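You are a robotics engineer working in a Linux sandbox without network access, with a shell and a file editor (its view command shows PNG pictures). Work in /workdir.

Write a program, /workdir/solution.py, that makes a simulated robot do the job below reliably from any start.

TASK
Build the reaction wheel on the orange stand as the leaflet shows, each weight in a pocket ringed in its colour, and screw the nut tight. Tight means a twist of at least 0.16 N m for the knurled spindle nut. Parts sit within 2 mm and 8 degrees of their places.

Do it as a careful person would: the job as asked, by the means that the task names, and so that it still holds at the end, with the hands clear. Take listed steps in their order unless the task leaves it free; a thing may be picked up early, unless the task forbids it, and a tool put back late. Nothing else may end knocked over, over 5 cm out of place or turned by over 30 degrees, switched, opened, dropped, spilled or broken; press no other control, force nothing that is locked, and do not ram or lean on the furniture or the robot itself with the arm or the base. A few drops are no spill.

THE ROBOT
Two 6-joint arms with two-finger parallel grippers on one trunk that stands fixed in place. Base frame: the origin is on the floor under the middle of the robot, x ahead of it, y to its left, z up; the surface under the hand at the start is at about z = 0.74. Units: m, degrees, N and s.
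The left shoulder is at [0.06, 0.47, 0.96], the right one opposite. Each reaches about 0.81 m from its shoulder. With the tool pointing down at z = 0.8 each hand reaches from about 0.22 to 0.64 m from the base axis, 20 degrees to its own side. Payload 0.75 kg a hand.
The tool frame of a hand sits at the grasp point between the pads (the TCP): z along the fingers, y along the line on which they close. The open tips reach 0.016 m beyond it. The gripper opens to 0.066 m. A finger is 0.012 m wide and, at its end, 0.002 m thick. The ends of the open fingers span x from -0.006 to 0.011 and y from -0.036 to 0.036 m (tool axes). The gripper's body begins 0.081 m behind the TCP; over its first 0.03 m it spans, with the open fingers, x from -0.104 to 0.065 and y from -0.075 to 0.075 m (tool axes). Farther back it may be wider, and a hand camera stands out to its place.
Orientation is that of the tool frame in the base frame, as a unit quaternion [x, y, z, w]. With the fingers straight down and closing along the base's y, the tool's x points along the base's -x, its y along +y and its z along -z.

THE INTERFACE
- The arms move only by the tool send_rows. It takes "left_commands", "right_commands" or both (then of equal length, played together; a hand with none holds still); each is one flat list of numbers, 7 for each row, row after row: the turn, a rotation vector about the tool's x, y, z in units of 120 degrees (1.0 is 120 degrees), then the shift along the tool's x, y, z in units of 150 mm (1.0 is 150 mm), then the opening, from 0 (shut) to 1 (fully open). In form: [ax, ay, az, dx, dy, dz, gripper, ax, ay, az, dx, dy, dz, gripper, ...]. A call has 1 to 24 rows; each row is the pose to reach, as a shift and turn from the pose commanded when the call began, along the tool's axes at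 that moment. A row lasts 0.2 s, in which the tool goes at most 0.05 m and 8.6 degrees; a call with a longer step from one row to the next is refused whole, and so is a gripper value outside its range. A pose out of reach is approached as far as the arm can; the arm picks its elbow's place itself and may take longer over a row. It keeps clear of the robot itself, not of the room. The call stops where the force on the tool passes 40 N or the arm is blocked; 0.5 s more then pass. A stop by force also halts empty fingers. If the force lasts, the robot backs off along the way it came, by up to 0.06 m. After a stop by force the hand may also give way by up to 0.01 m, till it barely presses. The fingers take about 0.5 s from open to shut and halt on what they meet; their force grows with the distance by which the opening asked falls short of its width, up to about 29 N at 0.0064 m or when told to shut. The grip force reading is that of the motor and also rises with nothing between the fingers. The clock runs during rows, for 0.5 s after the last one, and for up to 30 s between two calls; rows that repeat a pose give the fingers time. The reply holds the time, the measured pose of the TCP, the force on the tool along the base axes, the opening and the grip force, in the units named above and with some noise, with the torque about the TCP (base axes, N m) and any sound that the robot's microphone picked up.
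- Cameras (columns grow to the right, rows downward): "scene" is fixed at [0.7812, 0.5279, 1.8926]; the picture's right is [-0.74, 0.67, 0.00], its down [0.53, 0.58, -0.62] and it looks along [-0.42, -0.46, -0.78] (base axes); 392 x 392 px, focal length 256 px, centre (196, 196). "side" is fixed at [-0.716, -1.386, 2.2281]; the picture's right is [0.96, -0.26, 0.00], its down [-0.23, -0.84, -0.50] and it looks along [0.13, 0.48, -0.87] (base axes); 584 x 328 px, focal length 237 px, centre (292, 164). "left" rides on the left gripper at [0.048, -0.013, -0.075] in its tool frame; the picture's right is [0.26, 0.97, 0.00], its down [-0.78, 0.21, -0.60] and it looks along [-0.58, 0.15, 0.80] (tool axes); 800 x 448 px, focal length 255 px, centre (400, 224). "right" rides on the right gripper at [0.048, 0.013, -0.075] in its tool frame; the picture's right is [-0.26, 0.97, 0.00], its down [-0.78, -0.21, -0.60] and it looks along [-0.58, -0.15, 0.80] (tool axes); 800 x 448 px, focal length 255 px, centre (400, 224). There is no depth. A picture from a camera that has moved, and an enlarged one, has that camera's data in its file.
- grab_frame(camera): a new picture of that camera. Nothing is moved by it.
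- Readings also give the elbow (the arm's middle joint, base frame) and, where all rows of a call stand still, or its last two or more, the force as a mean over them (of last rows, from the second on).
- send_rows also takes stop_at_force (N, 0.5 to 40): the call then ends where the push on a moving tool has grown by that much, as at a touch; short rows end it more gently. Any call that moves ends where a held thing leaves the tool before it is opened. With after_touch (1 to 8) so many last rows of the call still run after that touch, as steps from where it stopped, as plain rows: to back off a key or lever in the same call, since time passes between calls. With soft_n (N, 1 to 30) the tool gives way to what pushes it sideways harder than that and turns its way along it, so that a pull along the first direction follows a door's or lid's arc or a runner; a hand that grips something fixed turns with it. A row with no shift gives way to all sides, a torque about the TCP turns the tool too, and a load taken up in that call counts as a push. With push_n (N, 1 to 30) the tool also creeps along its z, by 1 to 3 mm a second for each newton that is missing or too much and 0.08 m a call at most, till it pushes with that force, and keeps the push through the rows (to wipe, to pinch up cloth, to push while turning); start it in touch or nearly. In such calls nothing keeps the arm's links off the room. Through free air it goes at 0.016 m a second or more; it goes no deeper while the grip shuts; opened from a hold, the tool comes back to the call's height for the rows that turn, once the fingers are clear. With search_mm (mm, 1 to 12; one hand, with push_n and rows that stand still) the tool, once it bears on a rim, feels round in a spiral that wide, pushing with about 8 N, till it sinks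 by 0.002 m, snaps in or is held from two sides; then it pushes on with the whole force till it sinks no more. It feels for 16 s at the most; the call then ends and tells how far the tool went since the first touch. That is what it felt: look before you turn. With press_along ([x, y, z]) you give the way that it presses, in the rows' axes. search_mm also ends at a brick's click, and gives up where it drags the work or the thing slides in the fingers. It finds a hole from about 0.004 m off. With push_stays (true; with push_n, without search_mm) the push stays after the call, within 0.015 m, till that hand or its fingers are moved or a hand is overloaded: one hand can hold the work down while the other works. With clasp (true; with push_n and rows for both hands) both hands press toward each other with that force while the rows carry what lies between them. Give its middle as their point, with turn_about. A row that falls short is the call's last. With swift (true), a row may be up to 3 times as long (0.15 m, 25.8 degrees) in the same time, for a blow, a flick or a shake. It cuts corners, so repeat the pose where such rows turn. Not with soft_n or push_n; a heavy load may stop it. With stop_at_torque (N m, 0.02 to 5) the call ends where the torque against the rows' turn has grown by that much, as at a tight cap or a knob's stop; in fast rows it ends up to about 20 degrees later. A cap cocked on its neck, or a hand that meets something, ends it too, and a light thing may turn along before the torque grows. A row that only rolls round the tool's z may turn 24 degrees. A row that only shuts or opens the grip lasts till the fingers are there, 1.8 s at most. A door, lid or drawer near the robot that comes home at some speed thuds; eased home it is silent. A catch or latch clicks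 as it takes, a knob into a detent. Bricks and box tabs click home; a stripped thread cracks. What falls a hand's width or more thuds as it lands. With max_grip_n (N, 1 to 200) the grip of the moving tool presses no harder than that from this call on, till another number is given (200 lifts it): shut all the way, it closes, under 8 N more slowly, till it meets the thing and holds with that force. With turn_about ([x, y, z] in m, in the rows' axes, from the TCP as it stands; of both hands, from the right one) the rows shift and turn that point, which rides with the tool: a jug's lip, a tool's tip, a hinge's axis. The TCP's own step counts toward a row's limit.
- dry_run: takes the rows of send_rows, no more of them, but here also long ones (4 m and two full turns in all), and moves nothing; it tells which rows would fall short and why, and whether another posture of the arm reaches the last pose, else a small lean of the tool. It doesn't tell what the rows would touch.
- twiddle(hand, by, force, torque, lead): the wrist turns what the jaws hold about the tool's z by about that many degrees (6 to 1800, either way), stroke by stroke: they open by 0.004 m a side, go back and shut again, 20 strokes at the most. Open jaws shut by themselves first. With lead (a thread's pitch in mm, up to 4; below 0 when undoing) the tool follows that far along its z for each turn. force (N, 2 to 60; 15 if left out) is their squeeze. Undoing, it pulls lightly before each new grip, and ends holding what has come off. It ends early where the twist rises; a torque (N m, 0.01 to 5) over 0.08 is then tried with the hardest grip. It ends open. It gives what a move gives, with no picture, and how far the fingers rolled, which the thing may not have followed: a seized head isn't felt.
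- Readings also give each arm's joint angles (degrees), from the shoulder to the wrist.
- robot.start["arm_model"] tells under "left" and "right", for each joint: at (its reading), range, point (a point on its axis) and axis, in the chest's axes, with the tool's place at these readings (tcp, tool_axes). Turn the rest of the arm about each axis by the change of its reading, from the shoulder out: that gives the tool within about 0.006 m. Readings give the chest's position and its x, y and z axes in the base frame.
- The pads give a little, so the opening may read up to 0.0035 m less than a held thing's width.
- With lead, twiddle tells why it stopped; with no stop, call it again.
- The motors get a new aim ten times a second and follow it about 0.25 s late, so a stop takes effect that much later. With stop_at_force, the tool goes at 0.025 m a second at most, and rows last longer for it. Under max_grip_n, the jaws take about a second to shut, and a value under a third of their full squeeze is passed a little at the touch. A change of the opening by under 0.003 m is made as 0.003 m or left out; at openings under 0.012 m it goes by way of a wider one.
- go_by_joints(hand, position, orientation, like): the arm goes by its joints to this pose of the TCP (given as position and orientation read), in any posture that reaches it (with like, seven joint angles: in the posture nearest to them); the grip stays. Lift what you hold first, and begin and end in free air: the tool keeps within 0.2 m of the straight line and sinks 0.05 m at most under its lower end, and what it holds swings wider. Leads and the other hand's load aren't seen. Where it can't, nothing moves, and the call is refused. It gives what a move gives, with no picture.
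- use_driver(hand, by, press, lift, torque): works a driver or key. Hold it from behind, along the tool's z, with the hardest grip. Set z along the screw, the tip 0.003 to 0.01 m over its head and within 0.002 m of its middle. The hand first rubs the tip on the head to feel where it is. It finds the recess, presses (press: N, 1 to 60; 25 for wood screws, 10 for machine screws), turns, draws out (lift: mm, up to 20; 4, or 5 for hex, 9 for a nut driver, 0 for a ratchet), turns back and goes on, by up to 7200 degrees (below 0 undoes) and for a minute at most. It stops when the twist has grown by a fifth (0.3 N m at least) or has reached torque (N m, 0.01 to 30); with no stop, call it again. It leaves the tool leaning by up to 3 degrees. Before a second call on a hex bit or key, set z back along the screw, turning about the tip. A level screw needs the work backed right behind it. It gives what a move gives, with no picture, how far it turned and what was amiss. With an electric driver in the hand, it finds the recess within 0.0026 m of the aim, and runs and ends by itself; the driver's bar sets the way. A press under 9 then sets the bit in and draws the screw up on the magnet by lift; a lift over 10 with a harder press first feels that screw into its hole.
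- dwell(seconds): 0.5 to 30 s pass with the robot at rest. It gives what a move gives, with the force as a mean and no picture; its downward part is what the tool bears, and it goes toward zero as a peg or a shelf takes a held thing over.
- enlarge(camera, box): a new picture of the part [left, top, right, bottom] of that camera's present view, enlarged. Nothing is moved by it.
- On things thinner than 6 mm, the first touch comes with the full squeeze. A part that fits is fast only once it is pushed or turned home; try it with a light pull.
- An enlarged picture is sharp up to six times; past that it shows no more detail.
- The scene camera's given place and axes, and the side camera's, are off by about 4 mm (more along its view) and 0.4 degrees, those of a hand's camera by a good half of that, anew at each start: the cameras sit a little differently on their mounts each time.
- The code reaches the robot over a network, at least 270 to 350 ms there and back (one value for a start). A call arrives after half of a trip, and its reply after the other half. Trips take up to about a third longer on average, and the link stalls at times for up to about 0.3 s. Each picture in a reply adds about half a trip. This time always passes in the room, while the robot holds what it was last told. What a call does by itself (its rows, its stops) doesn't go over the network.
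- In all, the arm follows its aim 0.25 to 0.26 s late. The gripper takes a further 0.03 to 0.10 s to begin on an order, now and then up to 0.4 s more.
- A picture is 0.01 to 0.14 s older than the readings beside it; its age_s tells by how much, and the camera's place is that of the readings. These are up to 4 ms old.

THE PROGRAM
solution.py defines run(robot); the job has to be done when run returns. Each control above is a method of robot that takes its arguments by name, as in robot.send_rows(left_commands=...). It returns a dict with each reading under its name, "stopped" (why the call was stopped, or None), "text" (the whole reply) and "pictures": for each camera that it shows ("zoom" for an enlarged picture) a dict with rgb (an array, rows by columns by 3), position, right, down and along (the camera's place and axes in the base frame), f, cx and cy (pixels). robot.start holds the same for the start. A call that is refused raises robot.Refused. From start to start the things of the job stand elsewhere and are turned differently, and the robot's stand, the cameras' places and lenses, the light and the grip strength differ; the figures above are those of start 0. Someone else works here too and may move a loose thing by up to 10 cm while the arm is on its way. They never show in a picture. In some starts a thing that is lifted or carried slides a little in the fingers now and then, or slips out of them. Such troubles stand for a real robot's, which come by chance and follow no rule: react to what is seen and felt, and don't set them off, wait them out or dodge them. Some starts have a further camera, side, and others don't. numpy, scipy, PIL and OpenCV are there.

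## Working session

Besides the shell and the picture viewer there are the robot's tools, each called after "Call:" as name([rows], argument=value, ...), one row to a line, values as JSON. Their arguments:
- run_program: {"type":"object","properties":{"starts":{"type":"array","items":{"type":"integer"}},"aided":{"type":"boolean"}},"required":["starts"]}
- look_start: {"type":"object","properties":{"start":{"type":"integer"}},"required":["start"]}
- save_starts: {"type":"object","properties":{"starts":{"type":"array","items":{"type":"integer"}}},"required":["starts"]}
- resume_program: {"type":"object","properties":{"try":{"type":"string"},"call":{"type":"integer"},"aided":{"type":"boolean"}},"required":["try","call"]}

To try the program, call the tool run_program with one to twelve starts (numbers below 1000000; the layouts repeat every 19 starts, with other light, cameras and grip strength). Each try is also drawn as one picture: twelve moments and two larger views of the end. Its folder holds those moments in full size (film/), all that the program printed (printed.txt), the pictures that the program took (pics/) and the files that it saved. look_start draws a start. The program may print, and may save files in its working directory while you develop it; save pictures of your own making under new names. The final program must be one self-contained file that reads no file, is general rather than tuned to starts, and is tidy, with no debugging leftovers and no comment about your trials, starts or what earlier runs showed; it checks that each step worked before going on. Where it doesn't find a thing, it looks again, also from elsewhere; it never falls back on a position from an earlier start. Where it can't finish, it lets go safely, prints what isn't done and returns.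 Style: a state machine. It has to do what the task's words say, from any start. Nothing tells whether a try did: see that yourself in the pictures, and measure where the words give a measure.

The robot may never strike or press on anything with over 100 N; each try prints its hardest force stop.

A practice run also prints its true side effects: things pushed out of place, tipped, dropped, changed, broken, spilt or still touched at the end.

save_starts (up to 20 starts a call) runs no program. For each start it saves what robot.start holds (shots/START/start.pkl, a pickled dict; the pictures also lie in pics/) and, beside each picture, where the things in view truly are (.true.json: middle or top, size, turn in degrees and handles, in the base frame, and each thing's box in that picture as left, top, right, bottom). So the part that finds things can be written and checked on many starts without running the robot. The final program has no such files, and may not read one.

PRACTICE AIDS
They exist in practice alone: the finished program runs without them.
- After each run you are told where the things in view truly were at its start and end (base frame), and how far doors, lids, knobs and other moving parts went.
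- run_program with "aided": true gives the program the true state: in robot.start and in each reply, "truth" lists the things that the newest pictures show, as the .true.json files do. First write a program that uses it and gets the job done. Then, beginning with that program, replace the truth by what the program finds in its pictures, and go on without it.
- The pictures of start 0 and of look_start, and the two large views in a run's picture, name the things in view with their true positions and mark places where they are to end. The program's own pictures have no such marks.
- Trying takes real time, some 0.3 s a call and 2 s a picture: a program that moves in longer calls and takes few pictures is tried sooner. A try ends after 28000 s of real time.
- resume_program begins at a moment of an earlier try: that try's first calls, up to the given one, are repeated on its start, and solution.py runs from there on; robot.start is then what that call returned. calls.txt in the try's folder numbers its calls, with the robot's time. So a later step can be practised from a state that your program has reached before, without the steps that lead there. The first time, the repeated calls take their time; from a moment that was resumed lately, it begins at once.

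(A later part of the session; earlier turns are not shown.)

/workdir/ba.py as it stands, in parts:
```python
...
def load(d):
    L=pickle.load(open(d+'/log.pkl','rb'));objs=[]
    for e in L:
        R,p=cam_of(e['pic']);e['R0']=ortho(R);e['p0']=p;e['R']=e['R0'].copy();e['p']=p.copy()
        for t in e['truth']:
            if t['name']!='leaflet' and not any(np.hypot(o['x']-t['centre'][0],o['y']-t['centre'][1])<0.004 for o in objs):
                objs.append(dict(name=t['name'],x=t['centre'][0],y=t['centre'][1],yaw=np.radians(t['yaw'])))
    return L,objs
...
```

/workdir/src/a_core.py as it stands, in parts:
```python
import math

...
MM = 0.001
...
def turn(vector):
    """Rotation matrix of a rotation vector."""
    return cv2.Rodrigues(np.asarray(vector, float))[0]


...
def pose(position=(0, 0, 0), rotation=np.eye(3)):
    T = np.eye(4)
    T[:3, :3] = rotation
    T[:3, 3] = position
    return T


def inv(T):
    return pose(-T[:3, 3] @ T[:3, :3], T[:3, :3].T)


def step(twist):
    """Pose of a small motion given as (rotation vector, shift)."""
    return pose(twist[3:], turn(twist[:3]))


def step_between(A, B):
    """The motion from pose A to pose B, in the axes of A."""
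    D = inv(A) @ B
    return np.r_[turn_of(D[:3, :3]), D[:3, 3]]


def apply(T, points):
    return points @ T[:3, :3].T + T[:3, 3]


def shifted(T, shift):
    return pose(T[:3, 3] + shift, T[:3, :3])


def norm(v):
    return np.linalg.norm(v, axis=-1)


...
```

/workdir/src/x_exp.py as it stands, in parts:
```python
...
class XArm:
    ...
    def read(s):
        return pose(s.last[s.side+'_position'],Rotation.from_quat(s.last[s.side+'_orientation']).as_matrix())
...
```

```bash
cd /workdir; cat > src/b_vision.py <<'E'


# ---------------------------------------------------------------- shapes

# How the picture changes across an edge, from outside to inside (ANY: in whatever way).
ANY, LIGHT, DARK, WARM = np.array([[0, 0, 0], [.58, .58, .58], [-.58, -.58, -.58], [.82, -.41, -.41]])
WHOLE, NEAR, FAR = 0, 1, -1


def ring_of(count, start=0.0):
    angles = start + np.arange(count) * 2 * math.pi / count
    return np.c_[np.cos(angles), np.sin(angles), np.zeros(count)]


def circle(eye, radius, height, cue=ANY, half=WHOLE, at=(0, 0), count=32):
    """Edge points of a level circle (sizes in mm), with their tangents, outward directions and cues."""
    out = ring_of(count, 0.1)
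    points = (np.array([at[0], at[1], height]) + radius * out) * MM
    facing = ((eye - points) * out).sum(1) / norm(eye - points)
    keep = facing * half > 0.02 if half else np.ones(count, bool)
    return np.c_[points, np.cross(Z, out), out, np.tile(cue, (count, 1))][keep]


def line(start, end, out, cue, count):
    points = np.linspace(start, end, count) * MM
    along = (points[-1] - points[0]) / norm(points[-1] - points[0])
    return np.c_[points, np.tile(np.r_[along, out, cue], (count, 1))]


def flanks(eye, radius, low, high, cue=ANY, count=5):
    """The two straight outlines of an upright cylinder."""
    distance = norm(eye[:2]) / MM
    if distance < 2 * radius:
        return np.zeros((0, 12))
    outs = [turn(Z * sign * math.acos(radius / distance)) @ np.r_[eye[:2] / MM / distance, 0] for sign in (1, -1)]
    return np.vstack([line(radius * out + low * Z, radius * out + high * Z, out, cue, count) for out in outs])


def stand_edges(eye):
    edges = [circle(eye, 25, 38, -WARM, FAR), flanks(eye, 25, 26, 35, -WARM, 3)]
    for out in ring_of(4):
        middle, along = out * PLATE, np.cross(Z, out) * PLATE * 0.9
        level = 0 if (eye / MM - middle) @ out > 0 else PLATE[2] - 0.4
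        edges.append(line(middle - along + level * Z, middle + along + level * Z, out, WARM, 24))
    return edges + [circle(eye, 3.4, 11, -WARM, FAR, (48 * a, 58 * b), 10) for a in (1, -1) for b in (1, -1)]


def spacer_edges(eye):
    return [circle(eye, 13, 9.7, half=FAR), circle(eye, 13, 0.3, half=NEAR), flanks(eye, 13, 2, 8, count=3),
            circle(eye, 6.5, 10, half=NEAR, count=20)]


def wheel_edges(eye):
    rings = [circle(eye, radius, 12, cue, at=pocket / MM, count=14)
             for pocket in POCKETS for radius, cue in ((10.4, LIGHT), (7.4, DARK))]
    return rings + [circle(eye, 49.8, 11.7, DARK, FAR), circle(eye, 49.8, 0.3, DARK, NEAR)]


def cap_edges(eye):
    return [circle(eye, 6.2, 20, LIGHT, count=24)]


def weight_edges(eye):
    return cap_edges(eye) + [circle(eye, 7, 0.8, half=NEAR, count=24), flanks(eye, 7, 3, 17)]


def disc_edges(eye):
    return [circle(eye, 39, 3, half=FAR, count=48), circle(eye, 39, 0, half=NEAR, count=48),
            circle(eye, 4.4, 13, DARK, count=16)]


def nut_edges(eye):
    return [circle(eye, 14.8, 15, half=FAR, count=40), circle(eye, 14.8, 0, half=NEAR, count=40),
            flanks(eye, 15, 2, 13, count=3), circle(eye, 4.0, 15, count=16)]


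def finger_edges(gap):
    """Outline of the finger tips, in the tool's frame."""
    edges = []
    for sign in (1, -1):
        def corner(x, y, z):
            return np.array([x, sign * (gap / 2 / MM + y), z])
        edges += [line(corner(*FG[0]), corner(*FG[1]), Z, DARK, 6), line(corner(*FG[2]), corner(*FG[3]), -X, DARK, 10),
                  line(corner(*FG[4]), corner(*FG[5]), X, DARK, 10)]
    return lambda eye: edges


FG = np.array([[6.5, 0, 16], [-1, 0, 16], [-3, 0, 13], [-7, 0, -10], [8.7, 2, 13], [14, 10, -10.]])
PLATE = np.array([55.0, 65.0, 10.0])
POCKETS = 37 * MM * ring_of(8)
# Corners of a finger's blade and knuckle: x, y from the pad outward, z (mm).
FINGER = (np.array([[8, 0, 16], [8, 1.5, 16], [-2.5, 0, 16], [-2.5, 1.5, 16], [21, 0, -38], [21, 21, -38],
                    [-15, 0, -58], [-15, 22, -58]]),
          np.array([[x, y, z] for x, z in ((24, -42), (29, -48), (28, -62), (20, -70), (-10, -70), (-10, -55))
                    for y in (0, 24)]))


# ---------------------------------------------------------------- pictures

class View:
    """A picture with the pose of its camera and a mask of what the fingers leave free."""

    def __init__(self, picture, camera, balance=1.0):
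        self.rgb = picture['rgb'].astype(np.float32) * np.float32(balance)
        self.f, self.middle = picture['f'], np.array([picture['cx'], picture['cy']])
        self.camera = camera
        self.free = np.zeros(self.rgb.shape[:2], np.float32)
        self.free[2:-2, 2:-2] = 1

    def project(self, points):
        local = (points - self.camera[:3, 3]) @ self.camera[:3, :3]
        return self.middle + self.f * local[..., :2] / np.maximum(local[..., 2:], 0.005)

    def scale(self, point):
        """Pixels per metre at a point."""
        return self.f / max((point - self.camera[:3, 3]) @ self.camera[:3, 2], 0.02)

    def hide(self, points):
        hull = cv2.convexHull(np.clip(self.project(points), -5000, 5000).astype(np.int32))
        cv2.fillConvexPoly(self.free, hull, 0)

    def hide_fingers(self, tool, gap):
        for piece in FINGER:
            for sign in (1, -1):
                corners = (piece * MM + gap / 2 * Y) * [1, sign, 1]
                self.hide(apply(tool, np.vstack([corners + 0.8 * MM * d for d in (X, -X, Y, -Y, Z)])))

    def sample(self, image, pixels):
        grid = (pixels.reshape(-1, pixels.shape[-2], 2) - 0.5).astype(np.float32)
        values = cv2.remap(image, grid[..., 0], grid[..., 1], cv2.INTER_LINEAR)
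        return values.reshape(pixels.shape[:-1] + image.shape[2:])

    def sees(self, points):
        return self.sample(self.free, self.project(points)) > 0.99

    def blurred(self, pixels):
        return cv2.GaussianBlur(self.rgb, (0, 0), pixels)


def outline(view, shape, T):
    """Points, tangents and cues of a shape's edges; the tangents run clockwise round it in the picture."""
    eye = apply(inv(T), view.camera[:3, 3])
    points, tangents, outward, cues = np.split(np.vstack(shape(eye)), 4, axis=1)
    return points, tangents * np.sign((np.cross(tangents, outward) * (eye - points)).sum(1))[:, None], cues


def trace(view, points, tangents):
    """Pixels of edge points with their outward normals."""
    pixels = view.project(points)
    along = view.project(points + 0.1 * MM * tangents) - pixels
    return pixels, np.stack([along[..., 1], -along[..., 0]], -1) / (norm(along)[..., None] + 1e-9)


def contrast(change, cues):
    return np.where(cues.any(-1), (change * cues).sum(-1), norm(change))


def best_match(view, shape, poses, spacing):
    """Of many poses, about `spacing` apart, the one whose edges suit the picture best."""
    poses = np.array(poses)
    middle = poses[len(poses) // 2]
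    points, tangents, cues = outline(view, shape, middle)
    blur = max(0.5 * spacing * view.scale(middle[:3, 3]), 0.7)
    image, axes = view.blurred(blur), poses[:, :3, :3].transpose(0, 2, 1)
    pixels, normals = trace(view, points @ axes + poses[:, None, :3, 3], tangents @ axes)
    strength = contrast(view.sample(image, pixels - blur * normals) - view.sample(image, pixels + blur * normals), cues)
    free = view.sample(view.free, pixels)
    scores = (free * strength / (np.abs(strength) + 25)).sum(1) / (free.sum(1) + 0.2 * len(points))
    return poses[np.argmax(scores)]


Fit = namedtuple('Fit', 'pose quality seen information')


def fit(view, shape, T, freedom, reach):
    """Lays a shape on the picture's edges, which lie within `reach` of pose T.

    `freedom` is how far it may turn and shift in its own axes. The quality is the share of its visible
    outline that lies on an edge.
    """
    start, scale = T, view.scale(T[:3, 3])
    grain = max(1.0, 0.12 * MM * scale)
    image = view.blurred(0.6 * grain)
    prior = 1 / np.maximum(freedom, 1e-6) ** 2
    for span in np.geomspace(max(reach * scale, 2 * grain), 2 * grain, 4):
        points, tangents, cues = outline(view, shape, T)
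        pixels, normals = trace(view, apply(T, points), tangents @ T[:3, :3].T)
        offsets = np.arange(-span - 1.5 * grain, span + 1.6 * grain, grain / 2)
        across = pixels[:, None] + offsets[:, None] * normals[:, None]
        profile = sum(view.sample(image, across + k * grain * normals[:, None, ::-1] * [1, -1]) for k in (-1, 0, 1)) / 3
        strength, offsets = contrast(profile[:, :-4] - profile[:, 4:], cues[:, None]), offsets[2:-2]
        before, here, after = strength[:, :-2], strength[:, 1:-1], strength[:, 2:]
        merit = (np.where((here >= before) & (here >= after) & (here > 7), here / (np.abs(here) + 30), 0)
                 * np.exp(-(offsets[1:-1] / span) ** 2))
        index = np.arange(len(points)), merit.argmax(1)
        bend = np.minimum(before - 2 * here + after, -1e-6)[index]
        found = pixels + normals * (offsets[1:-1][index[1]] + grain / 4 * (before - after)[index] / bend)[:, None]
        visible = view.sample(view.free, pixels) > 0.99
        usable = visible & (merit[index] > 0)
        for _ in range(4):
            miss, *nudged = [((view.project(apply(T @ step(d), points)) - found) * normals).sum(1)
                             for d in np.vstack([np.zeros(6), 1e-6 * np.eye(6)])]
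            slopes = (np.array(nudged) - miss) / 1e-6
            weighted = slopes * usable / (1 + (4 * miss / span) ** 2) / (0.7 * grain) ** 2
            information = weighted @ slopes.T
            T = T @ step(-np.linalg.solve(information + np.diag(prior), weighted @ miss + prior * step_between(start, T)))
    agreeing = usable & (np.abs(miss) < max(0.8, 0.3 * MM * scale))
    return Fit(T, agreeing.sum() / max(visible.sum(), 8), visible.mean(), information)
E
sed -i 's/^import math$/import math\nfrom collections import namedtuple/' src/a_core.py
cat > dv.py <<'E'
# development helpers
import pickle,sys
from PIL import Image
for f in ('a_core','b_vision'):exec(open(f'/workdir/src/{f}.py').read())
np.set_printoptions(precision=2,suppress=True,linewidth=170)
MOUNT={s:pose([0.0477,-g*0.0129,-0.0748],Rotation.from_euler('ZX',[90-g*14.87,-36.65],degrees=True).as_matrix()) for s,g in (('left',1),('right',-1))}
def overlay(view,items,sc=1,gamma=0.7):
    im=(255*np.clip(view.rgb/255,0,1)**gamma).astype('u1');im=cv2.resize(im,None,fx=sc,fy=sc,interpolation=cv2.INTER_CUBIC)
    m=cv2.resize(view.free,None,fx=sc,fy=sc,interpolation=cv2.INTER_NEAREST)>0;im[m^(cv2.erode(m.astype('u1'),np.ones((3,3)))>0)]=(255,0,255)
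    for shape,T in items:
        for u,v in view.project(apply(T,outline(view,shape,T)[0]))*sc:
            if 1<=u<im.shape[1]-1 and 1<=v<im.shape[0]-1:im[int(v-.5):int(v-.5)+2,int(u-.5):int(u-.5)+2]=(255,255,0)
    return im
def sheet(ims,cols,out='/workdir/tmp/m.png'):
    h=max(i.shape[0] for i in ims);w=max(i.shape[1] for i in ims)
    o=np.zeros((h*((len(ims)+cols-1)//cols),w*cols,3),'u1')
    for k,i in enumerate(ims):o[h*(k//cols):h*(k//cols)+i.shape[0],w*(k%cols):w*(k%cols)+i.shape[1]]=i
    Image.fromarray(o).save(out)
def campose(p):
    R=np.array([p['right'],p['down'],p['along']]).T;u,_,v=np.linalg.svd(R);return pose(p['position'],u@v)
E
cat > tmp/f2.py <<'E'
exec(open('dv.py').read())
from scipy.optimize import minimize,least_squares
V=[]
for s in range(38):
    st=pickle.load(open(f'shots/{s}/start.pkl','rb'))
    for side in ('left','right'):V.append((View(st['pictures'][side],MOUNT[side]),0.066,side))
L=pickle.load(open('runs/007_start0/log.pkl','rb'))
W=[(View(L[i]['pic'],MOUNT[L[i]['side']]),L[i]['read'][L[i]['side']+'_finger_gap'],L[i]['side']) for i in (1,4,8,11)]
def one(v,g):
    sh=finger_edges(g);r=np.arange(-6,6.1,1.5)*MM
    T=best_match(v,sh,[pose([a,b,c]) for a in r for b in r for c in r],1.5*MM)
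    return fit(v,sh,T,np.r_[[1e-4]*3,[5*MM]*3],1.5*MM)
for it in range(4):
    F=[one(v,g) for v,g,_ in V];t=np.array([f.pose[:3,3] for f in F])/MM
    print('L',t[::2].mean(0),t[::2].std(0),'R',t[1::2].mean(0),t[1::2].std(0),np.percentile([f.quality for f in F],[0,10,50]))
    FG+=t.mean(0)*[1,0,1]
    # per-line residuals
    res=[[],[],[]]
    for (v,g,_),f in zip(V,F):
        T=shifted(f.pose,-t.mean(0)*[1,0,1]*MM)
        P_,Tn,C=outline(v,finger_edges(g),T);px,n=trace(v,apply(T,P_),Tn)
        o=np.arange(-3,3.01,.1);pr=v.sample(v.rgb,px[:,None]+o[:,None]*n[:,None]).mean(-1)
        mid=(pr[:,:5].mean(1)+pr[:,-5:].mean(1))/2;e=o[0]+0.1*(pr<mid[:,None]).sum(1)
        res[0].append(e)
    e=np.median(np.array(res[0])[::2],0);e2=np.median(np.array(res[0])[1::2],0);print(e[:26],e[26:],e2[:26],e2[26:],sep='\n') if it==3 else 0
print(FG)
ims=[]
for v,g,_ in W:
    f=one(v,g);print(f.pose[:3,3]/MM,f.quality);v.hide_fingers(f.pose,g);ims.append(overlay(v,[(finger_edges(g),f.pose)]))
for v,g,_ in V[:2]:
    f=one(v,g);print(f.pose[:3,3]/MM,f.quality);v.hide_fingers(f.pose,g);ims.append(overlay(v,[(finger_edges(g),f.pose)]))
sheet(ims,2)
E
python3 tmp/f2.py
```

```text
L [ 0.95 -0.35 -1.13] [2.1  1.41 2.4 ] R [ 1.29  0.47 -1.27] [1.84 1.17 2.53] [0.62 0.71 0.79]
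L [-0.17 -0.35  0.07] [2.1  1.41 2.4 ] R [ 0.17  0.48 -0.08] [1.84 1.17 2.53] [0.62 0.7  0.79]
L [-0.17 -0.35  0.07] [2.1  1.41 2.4 ] R [ 0.17  0.48 -0.07] [1.84 1.17 2.53] [0.62 0.71 0.79]
L [-0.17 -0.35  0.07] [2.1  1.41 2.4 ] R [ 0.17  0.48 -0.07] [1.84 1.17 2.53] [0.62 0.71 0.79]
[ 0.    0.    0.    0.    0.    0.   -0.6  -0.5  -0.4  -0.2  -0.1   0.    0.2   0.4   0.5   0.65  0.    0.   -0.05 -0.1  -0.1  -0.1  -0.2  -0.25 -0.3  -0.4 ]
[ 1.5   1.65  1.5   1.5   1.6   1.6   0.8   0.6   0.4   0.1  -0.15 -0.5  -0.7  -0.95 -1.3  -1.55  0.1   0.2   0.3   0.1   0.2   0.2   0.2   0.2   0.25  0.2 ]
[ 1.8   1.7   1.8   1.75  1.85  1.8   0.9   0.65  0.4   0.1  -0.1  -0.4  -0.6  -0.9  -1.2  -1.4   0.3   0.2   0.2   0.2   0.3   0.2   0.3   0.2   0.3   0.2 ]
[ 0.    0.    0.    0.    0.    0.   -0.7  -0.6  -0.4  -0.3  -0.1   0.05  0.2   0.4   0.55  0.8  -0.1  -0.1  -0.1  -0.1  -0.2  -0.2  -0.3  -0.3  -0.4  -0.5 ]
[[  7.62   0.    14.8 ]
 [  0.12   0.    14.8 ]
 [ -1.88   0.    11.8 ]
 [ -5.88   0.   -11.2 ]
 [  9.82   2.    11.8 ]
 [ 15.12  10.   -11.2 ]]
[-0.82  0.55  2.12] 0.7619047619047619
[ 0.36 -0.03 -0.54] 0.5686274509803921
[ 0.58  1.22 -1.63] 0.8205128205128205
[ 1.4   1.65 -3.54] 0.6
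[-0.89  0.56  2.14] 0.8076923076923077
[ 0.64  1.38 -2.29] 0.8076923076923077
```

View /workdir/tmp/m.png

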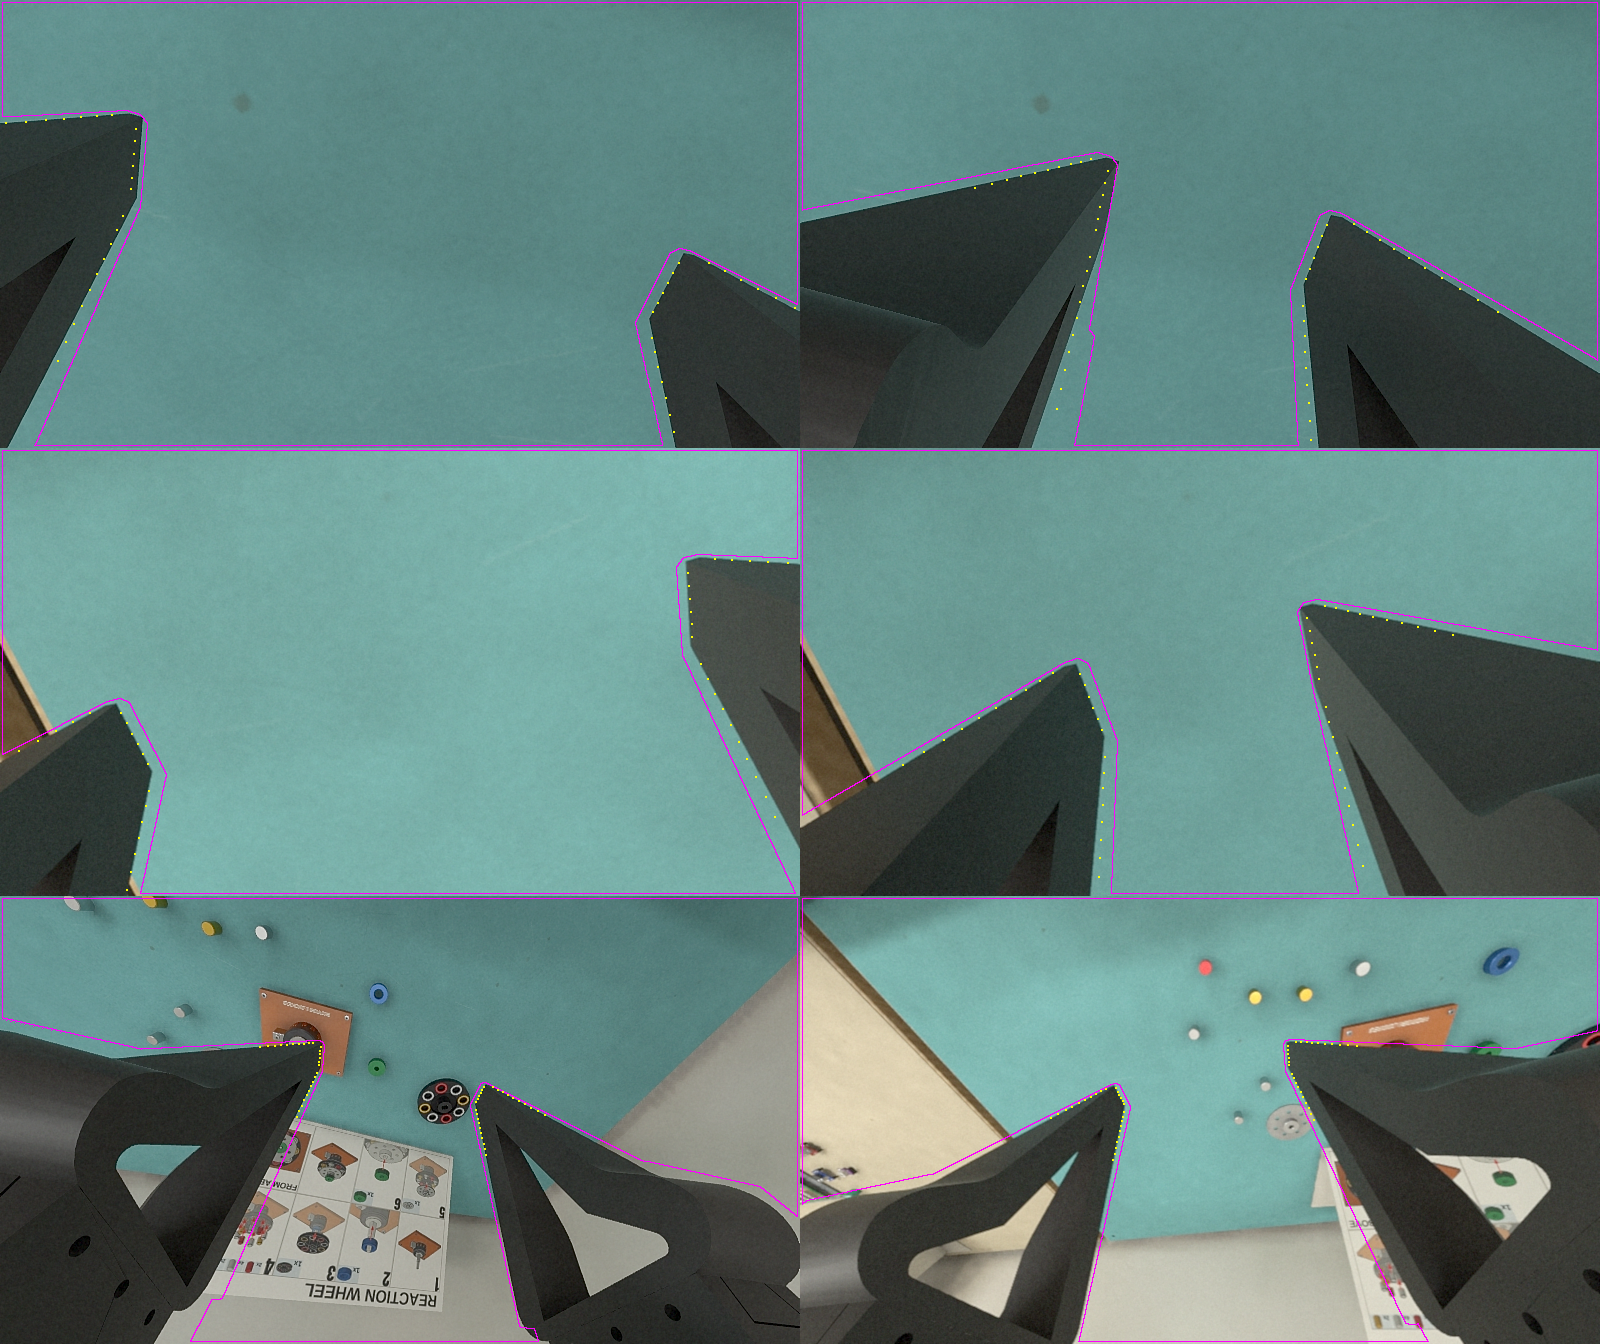

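```bash
cd /workdir; cat > tmp/f2.py <<'E'
exec(open('dv.py').read())
from scipy.optimize import minimize,least_squares
V=[]
for s in range(38):
    st=pickle.load(open(f'shots/{s}/start.pkl','rb'))
    for side in ('left','right'):V.append((View(st['pictures'][side],MOUNT[side]),0.066,len(V)))
L=pickle.load(open('runs/007_start0/log.pkl','rb'))
V+=[(View(L[i]['pic'],MOUNT[L[i]['side']]),L[i]['read'][L[i]['side']+'_finger_gap'],int(L[i]['side']=='right')) for i in (1,2,3,4,8,9,10,11)]
FG+=[1.1,0,-1.2]
r=np.arange(-6,6.1,1.5)*MM
t=np.array([fit(v,finger_edges(g),best_match(v,finger_edges(g),[pose([a,b,c]) for a in r for b in r for c in r],1.5*MM),np.r_[[1e-4]*3,[5*MM]*3],1.5*MM).pose[:3,3] for v,g,_ in V[:76]])
for it in range(3):
    M=[]
    for v,g,k in V:
        T=pose(t[k]);P_,Tn,C=outline(v,finger_edges(g),T);px,n=trace(v,apply(T,P_),Tn);s=v.f/254.7
        o=np.arange(-4,4.01,.1)*s;pr=v.sample(v.rgb,px[:,None]+o[:,None]*n[:,None]).mean(-1)
        mid=(pr[:,:5].mean(1)+pr[:,-5:].mean(1))/2;e=o[0]+0.1*s*((pr<mid[:,None]).sum(1)-.5)
        M.append((px+e[:,None]*n,n,(pr[:,-5:].mean(1)-pr[:,:5].mean(1)>20)*v.sample(v.free,px)/s*(3 if len(M)>=76 else 1)))
    F0=FG.copy()
    def f(x):
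        FG[:]=F0+x[:18].reshape(6,3);tt=x[18:].reshape(-1,3)*MM;out=[];cache={}
        for (v,g,k),(m,n,w) in zip(V,M):
            if g not in cache:cache[g]=np.vstack(finger_edges(g)(0))[:,:3]
            out.append(((v.project(cache[g]+tt[k])-m)*n).sum(1)*w/0.2)
        return np.r_[np.concatenate(out),x[:18]/2,x[18:]/2.2]
    s=least_squares(f,np.r_[np.zeros(18),t.ravel()/MM],loss='soft_l1',max_nfev=12);f(s.x);t=s.x[18:].reshape(-1,3)*MM
    print(np.median(abs(s.fun[:76*52]))*.2,np.percentile(abs(s.fun[76*52:84*52])*.2/3,[50,90]),t[::2].mean(0)/MM,t[1::2].mean(0)/MM,t.std(0)/MM,t[:2]/MM)
print(FG.round(2).tolist())
E
time python3 tmp/f2.py
```

```text
0.12370587032608141 [0.09 0.27] [-0.23  0.04  0.09] [0.1  0.06 0.  ] [2.04 1.35 2.46] [[-1.08  1.06  2.39]
 [ 0.5   0.98 -2.14]]
0.12682563994573798 [0.09 0.29] [-0.23  0.03  0.05] [ 0.09  0.07 -0.02] [2.04 1.35 2.46] [[-1.1   1.05  2.36]
 [ 0.51  0.99 -2.23]]
0.1323469174779682 [0.07 0.27] [-0.22  0.04  0.04] [ 0.1   0.06 -0.03] [2.04 1.35 2.46] [[-1.08  1.05  2.34]
 [ 0.52  0.99 -2.25]]
[[7.43, 0.07, 15.71], [0.04, -0.05, 15.46], [-2.58, 0.41, 11.69], [-10.38, 2.56, -10.26], [9.08, 4.01, 12.6], [13.98, 14.05, -11.2]]
real	0m19.080s
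user	0m24.305s
sys	0m0.694s
```

```bash
cd /workdir; ls runs/009_start0 runs/009_start3; python3 - <<'E'
import numpy as np
np.set_printoptions(precision=2,suppress=True,linewidth=170)
for s in (0,3):
    a=np.degrees(np.load(f'runs/009_start{s}/st.npy')[:,:12])
    print(s)
    for i in list(range(12,100,5))+list(range(97,128,2)):print(i,a[i,:6],a[i,:6]-a[i,6:12])
E
```

```text
runs/009_start0:
calls.txt
film
film.png
pics
printed.txt
solution.py
st.npy

runs/009_start3:
calls.txt
film
film.png
pics
printed.txt
solution.py
st.npy
0
12 [0.43 1.37 0.86 0.86 0.86 0.86] [ 0.15  0.32  0.4  -0.04 -0.14  0.18]
17 [0.45 1.44 0.9  0.9  0.9  0.9 ] [ 0.06 -0.02  0.39 -0.01 -0.6   0.13]
22 [0.32 1.04 0.65 0.65 0.65 0.65] [-0.06 -0.47  0.42 -0.28 -0.73  0.15]
27 [0.2  0.64 0.4  0.4  0.4  0.4 ] [-0.07 -0.76  0.21 -0.35 -0.59 -0.08]
32 [0.07 0.24 0.15 0.15 0.15 0.15] [-0.07 -1.12  0.24 -0.28 -0.31 -0.01]
37 [-0.05 -0.16 -0.1  -0.1  -0.1  -0.1 ] [-0.07 -1.23  0.03 -0.48 -0.49  0.31]
42 [-0.18 -0.56 -0.35 -0.35 -0.35 -0.35] [ 0.01 -1.47 -0.05 -0.21 -0.41  0.14]
47 [-0.3  -0.96 -0.6  -0.6  -0.6  -0.6 ] [-0.08 -1.39  0.08 -0.29 -0.25 -0.19]
52 [-0.43 -1.36 -0.85 -0.85 -0.85 -0.85] [ 0.04 -1.32  0.29 -0.44 -0.24  0.18]
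57 [-0.47 -1.52 -0.95 -0.95 -0.95 -0.95] [ 0.04 -1.29  0.2  -0.06 -0.39  0.07]
62 [-0.35 -1.12 -0.7  -0.7  -0.7  -0.7 ] [ 0.16 -0.76  0.29 -0.19 -0.23  0.49]
67 [-0.22 -0.72 -0.45 -0.45 -0.45 -0.45] [ 0.1  -0.31  0.22 -0.22 -0.19  0.31]
72 [-0.1  -0.32 -0.2  -0.2  -0.2  -0.2 ] [ 0.07 -0.01  0.41  0.02 -0.29  0.3 ]
77 [0.03 0.08 0.05 0.05 0.05 0.05] [ 0.09  0.18  0.42  0.   -0.19  0.25]
82 [0.15 0.48 0.3  0.3  0.3  0.3 ] [ 0.21  0.36  0.11 -0.15  0.1   0.66]
87 [0.28 0.88 0.55 0.55 0.55 0.55] [ 0.12  0.24  0.46 -0.19 -0.32  0.14]
92 [0.4  1.28 0.8  0.8  0.8  0.8 ] [ 0.06  0.22  0.48 -0.01 -0.17  0.14]
97 [0.75 2.4  1.5  1.5  1.5  1.5 ] [ 0.21  0.27  0.47 -0.02  0.02  0.28]
97 [0.75 2.4  1.5  1.5  1.5  1.5 ] [ 0.21  0.27  0.47 -0.02  0.02  0.28]
99 [0.38 1.2  0.75 0.75 0.75 0.75] [-0.19 -0.91 -0.18 -0.05 -0.64 -0.21]
101 [0. 0. 0. 0. 0. 0.] [-0.14 -1.51  0.02 -0.16 -0.63  0.08]
103 [-0.38 -1.2  -0.75 -0.75 -0.75 -0.75] [-0.32 -1.28 -0.27 -0.16 -0.57 -0.12]
105 [-0.75 -2.4  -1.5  -1.5  -1.5  -1.5 ] [-0.14 -1.54  0.2  -0.41 -0.79 -0.06]
107 [-0.56 -1.8  -1.12 -1.12 -1.12 -1.12] [ 0.08 -0.92  0.43 -0.08 -0.18  0.26]
109 [-0.19 -0.6  -0.38 -0.38 -0.38 -0.38] [ 0.03  0.17  0.55 -0.02 -0.33  0.34]
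111 [0.19 0.6  0.38 0.38 0.38 0.38] [ 0.2   0.18  0.36 -0.19  0.02  0.39]
113 [0.56 1.8  1.12 1.12 1.12 1.12] [ 0.1   0.15  0.64 -0.11 -0.08  0.43]
115 [0.75 2.4  1.5  1.5  1.5  1.5 ] [ 0.05  0.16  0.63 -0.07 -0.18  0.04]
117 [0.38 1.2  0.75 0.75 0.75 0.75] [-0.12 -1.01  0.01 -0.27 -0.55  0.07]
119 [0. 0. 0. 0. 0. 0.] [-0.19 -1.58 -0.08 -0.5  -0.58 -0.18]
121 [-0.38 -1.2  -0.75 -0.75 -0.75 -0.75] [-0.27 -1.67  0.17 -0.17 -0.62 -0.1 ]
123 [-0.75 -2.4  -1.5  -1.5  -1.5  -1.5 ] [-0.26 -1.78  0.28 -0.28 -0.96  0.06]
125 [-0.75 -2.4  -1.5  -1.5  -1.5  -1.5 ] [-0.22 -1.62  0.34 -0.19 -0.75  0.13]
127 [-0.75 -2.4  -1.5  -1.5  -1.5  -1.5 ] [-0.25 -1.52  0.46 -0.14 -0.73 -0.04]
3
12 [0.43 1.37 0.86 0.86 0.86 0.86] [ 0.16  0.05  0.53 -0.16 -0.39  0.25]
17 [0.45 1.44 0.9  0.9  0.9  0.9 ] [ 0.14 -0.03  0.3  -0.36 -0.37  0.36]
22 [0.32 1.04 0.65 0.65 0.65 0.65] [-0.06 -0.41  0.33  0.07 -0.48 -0.27]
27 [0.2  0.64 0.4  0.4  0.4  0.4 ] [-0.06 -0.91  0.43 -0.24 -0.62  0.1 ]
32 [0.07 0.24 0.15 0.15 0.15 0.15] [-0.05 -1.2   0.2  -0.24 -0.3  -0.02]
37 [-0.05 -0.16 -0.1  -0.1  -0.1  -0.1 ] [-0.09 -1.48  0.28 -0.18 -0.43 -0.32]
42 [-0.18 -0.56 -0.35 -0.35 -0.35 -0.35] [-0.02 -1.58  0.04 -0.3  -0.42 -0.11]
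47 [-0.3  -0.96 -0.6  -0.6  -0.6  -0.6 ] [ 0.05 -1.63  0.13 -0.26 -0.52 -0.08]
52 [-0.43 -1.36 -0.85 -0.85 -0.85 -0.85] [ 0.01 -1.6   0.11 -0.18 -0.69  0.09]
57 [-0.47 -1.52 -0.95 -0.95 -0.95 -0.95] [-0.   -1.35  0.18 -0.05 -0.31  0.03]
62 [-0.35 -1.12 -0.7  -0.7  -0.7  -0.7 ] [ 0.15 -0.9   0.24 -0.05 -0.25  0.05]
67 [-0.22 -0.72 -0.45 -0.45 -0.45 -0.45] [ 0.18 -0.45  0.43  0.13 -0.41  0.02]
72 [-0.1  -0.32 -0.2  -0.2  -0.2  -0.2 ] [ 0.32 -0.01  0.35 -0.07 -0.13  0.48]
77 [0.03 0.08 0.05 0.05 0.05 0.05] [ 0.17  0.13  0.46 -0.06 -0.33 -0.01]
82 [0.15 0.48 0.3  0.3  0.3  0.3 ] [ 0.15  0.09  0.29 -0.12 -0.41  0.12]
87 [0.28 0.88 0.55 0.55 0.55 0.55] [ 0.18  0.35  0.24 -0.17  0.05  0.31]
92 [0.4  1.28 0.8  0.8  0.8  0.8 ] [ 0.13  0.23  0.29 -0.16 -0.04  0.38]
97 [0.75 2.4  1.5  1.5  1.5  1.5 ] [0.11 0.42 0.26 0.37 0.19 0.  ]
97 [0.75 2.4  1.5  1.5  1.5  1.5 ] [0.11 0.42 0.26 0.37 0.19 0.  ]
99 [0.38 1.2  0.75 0.75 0.75 0.75] [-0.12 -0.82 -0.39 -0.34 -0.48 -0.14]
101 [0. 0. 0. 0. 0. 0.] [-0.23 -1.57 -0.15 -0.26 -0.45 -0.07]
103 [-0.38 -1.2  -0.75 -0.75 -0.75 -0.75] [-0.18 -1.46 -0.18 -0.   -0.55 -0.21]
105 [-0.75 -2.4  -1.5  -1.5  -1.5  -1.5 ] [ 0.05 -1.54 -0.35 -0.38 -0.35 -0.12]
107 [-0.56 -1.8  -1.12 -1.12 -1.12 -1.12] [ 0.22 -0.92  0.19  0.    0.22  0.1 ]
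109 [-0.19 -0.6  -0.38 -0.38 -0.38 -0.38] [ 0.03  0.3   0.16 -0.01  0.3   0.19]
111 [0.19 0.6  0.38 0.38 0.38 0.38] [ 0.15  0.31  0.36 -0.09  0.03  0.18]
113 [0.56 1.8  1.12 1.12 1.12 1.12] [ 0.14  0.16  0.71  0.29 -0.4  -0.08]
115 [0.75 2.4  1.5  1.5  1.5  1.5 ] [ 0.14  0.21  0.47 -0.   -0.29  0.2 ]
117 [0.38 1.2  0.75 0.75 0.75 0.75] [-0.2  -0.92 -0.2  -0.3  -0.31 -0.13]
119 [0. 0. 0. 0. 0. 0.] [-0.12 -1.79  0.28 -0.19 -0.87 -0.  ]
121 [-0.38 -1.2  -0.75 -0.75 -0.75 -0.75] [-0.19 -1.83  0.03 -0.   -0.39 -0.21]
123 [-0.75 -2.4  -1.5  -1.5  -1.5  -1.5 ] [-0.14 -1.87  0.33 -0.18 -0.76 -0.27]
125 [-0.75 -2.4  -1.5  -1.5  -1.5  -1.5 ] [-0.13 -1.7   0.4  -0.07 -0.6  -0.31]
127 [-0.75 -2.4  -1.5  -1.5  -1.5  -1.5 ] [-0.14 -1.55  0.4  -0.04 -0.5  -0.34]
```

```bash
cd /workdir; ls runs/011_start0/pics | head -8; ls runs/011_start0/pics | wc -l; cat runs/011_start0/pics/$(ls runs/011_start0/pics | grep zoom.json | head -1); echo; head -5 runs/011_start0/calls.txt | cut -c1-200; df -h /workdir | tail -1; du -sh runs; grep -v '^ ' runs/015_start0/printed.txt | cut -c1-230 | tail -12; grep '^  [st]' runs/015_start0/printed.txt | awk '{print $1,$3,$0}' | sed 's/lag/\n/' | grep -c . ; python3 - <<'E'
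import re
for l in open('/workdir/runs/015_start0/printed.txt').read().split('\n')[-58:]:
    m=re.match(r'\s*(\w+) roll (\S+) lag \[(.*?)\] foot \[(.*?)\] \[(.*?)\] \[(.*?)\]',l)
    if m:print(m[1],m[2],m[3].split()[5],m[5].split(',')[2],end=' | ')
    else:print(l[:80])
E
```

```text
211_right.json
211_right.png
227_zoom.json
227_zoom.png
241_right.json
241_right.png
242_zoom.json
242_zoom.png
36
{"position": [0.5162, -0.0717, 0.8912], "right": [-0.429, 0.8891, 0.1594], "down": [0.4594, 0.0627, 0.886], "along": [0.7778, 0.4533, -0.4354], "f": 849.0, "cx": 400.0, "cy": 380.7, "age_s": 0.045}
1 2.5 s send_rows
2 4.7 s send_rows
3 6.5 s send_rows
4 7.7 s send_rows
5 8.9 s send_rows
/dev/vda        252G  2.8G   79G   4% /
475M	runs
stroke roll 92.2 lag [-0.07  0.   -0.09  0.26 -0.29  0.21] foot [-0.3  -0.25 90.72] [0.11, 0.1, 0.06] [-2.6, 2.2, 1.9] 0.0286 8.2 []
[(-143.0, [0.833, 0.848])]
stroke roll 91.8 lag [ 0.02 -0.06 -0.23  0.11 -0.12  0.58] foot [-0.67 -0.42 89.34] [0.07, 0.06, 0.03] [-0.3, -0.5, 3.0] 0.0286 8.6 []
[(37.0, [0.833, 0.848])]
stroke roll 91.7 lag [ 0.12 -0.16 -0.11 -0.05 -0.18  0.71] foot [-0.84 -0.79 88.97] [-0.04, -0.15, 0.03] [-3.4, 3.0, 1.3] 0.0288 8.1 []
[(-143.0, [0.832, 0.847])]
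stroke roll 91.7 lag [ 0.06 -0.29 -0.12  0.06 -0.1   0.72] foot [-0.68 -0.6  87.65] [-0.11, -0.15, 0.04] [-2.5, 1.3, 1.2] 0.0286 8.5 []
[(37.0, [0.831, 0.846])]
[(141.0, [0.831, 0.846])]
[(138.0, [0.831, 0.846])]
[(132.0, [0.831, 0.846])]
[(132.0, [0.831, 0.846])]
108
s -18.2 0.57  0.06 | s -8.2 0.57  0.02 | s 2.2 0.19  0.04 | s 12.0 0.41  0.02 | s 21.9 0.49  0.02 | s 32.0 0.39  0.01 | s 42.0 0.38  0.01 | s 52.0 0.45  0.01 | s 61.9 0.51  0.01 | s 72.0 0.41  0.05 | s 82.2 0.19  0.04 | s 92.0 0.46  0.01 | open 92.6 -0.14  0.07 | back -87.4 -0.19  -0.01 | shut -87.5 -0.11  0.02 | s -77.9 0.3  0.05 | s -68.0 0.44  0.05 | s -58.0 0.38  0.02 | s -48.1 0.53  0.02 | s -38.2 0.62  0.02 | s -27.9 0.35  0.05 | s -18.7 1.08  0.06 | s -9.1 1.53  0.18 | [(141.0, [0.831, 0.846])]
t -7.1 1.46  0.2 | t -5.3 1.7  0.21 | t -2.8 1.24  0.18 | t -0.9 1.32  0.2 | t 0.9 1.51  0.23 | t 2.7 1.67  0.24 | t 5.7 0.68  0.1 | t 7.1 1.32  0.19 | t 9.3 1.16  0.15 | t 12.0 0.44  -0.01 | t 14.5 -0.08  -0.04 | t 16.1 0.3  0.04 | t 18.3 0.09  -0.02 | t 19.7 0.74  0.1 | [(138.0, [0.831, 0.846])]
harder 19.9 0.53  0.07 | t 21.2 1.18  0.14 | t 22.9 1.54  0.22 | t 24.5 1.91  0.25 | t 26.5 1.86  0.26 | t 29.2 1.26  0.19 | t 30.5 1.93  0.25 | t 32.5 1.9  0.28 | t 34.3 2.08  0.26 | t 36.9 1.55  0.23 | t 38.5 1.86  0.26 | t 41.7 0.72  0.12 | t 42.6 1.76  0.24 | t 45.0 1.41  0.12 | t 47.1 1.3  0.14 | [(132.0, [0.831, 0.846])]
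open 48.4 0.04  -0.05 | [(132.0, [0.831, 0.846])]
```

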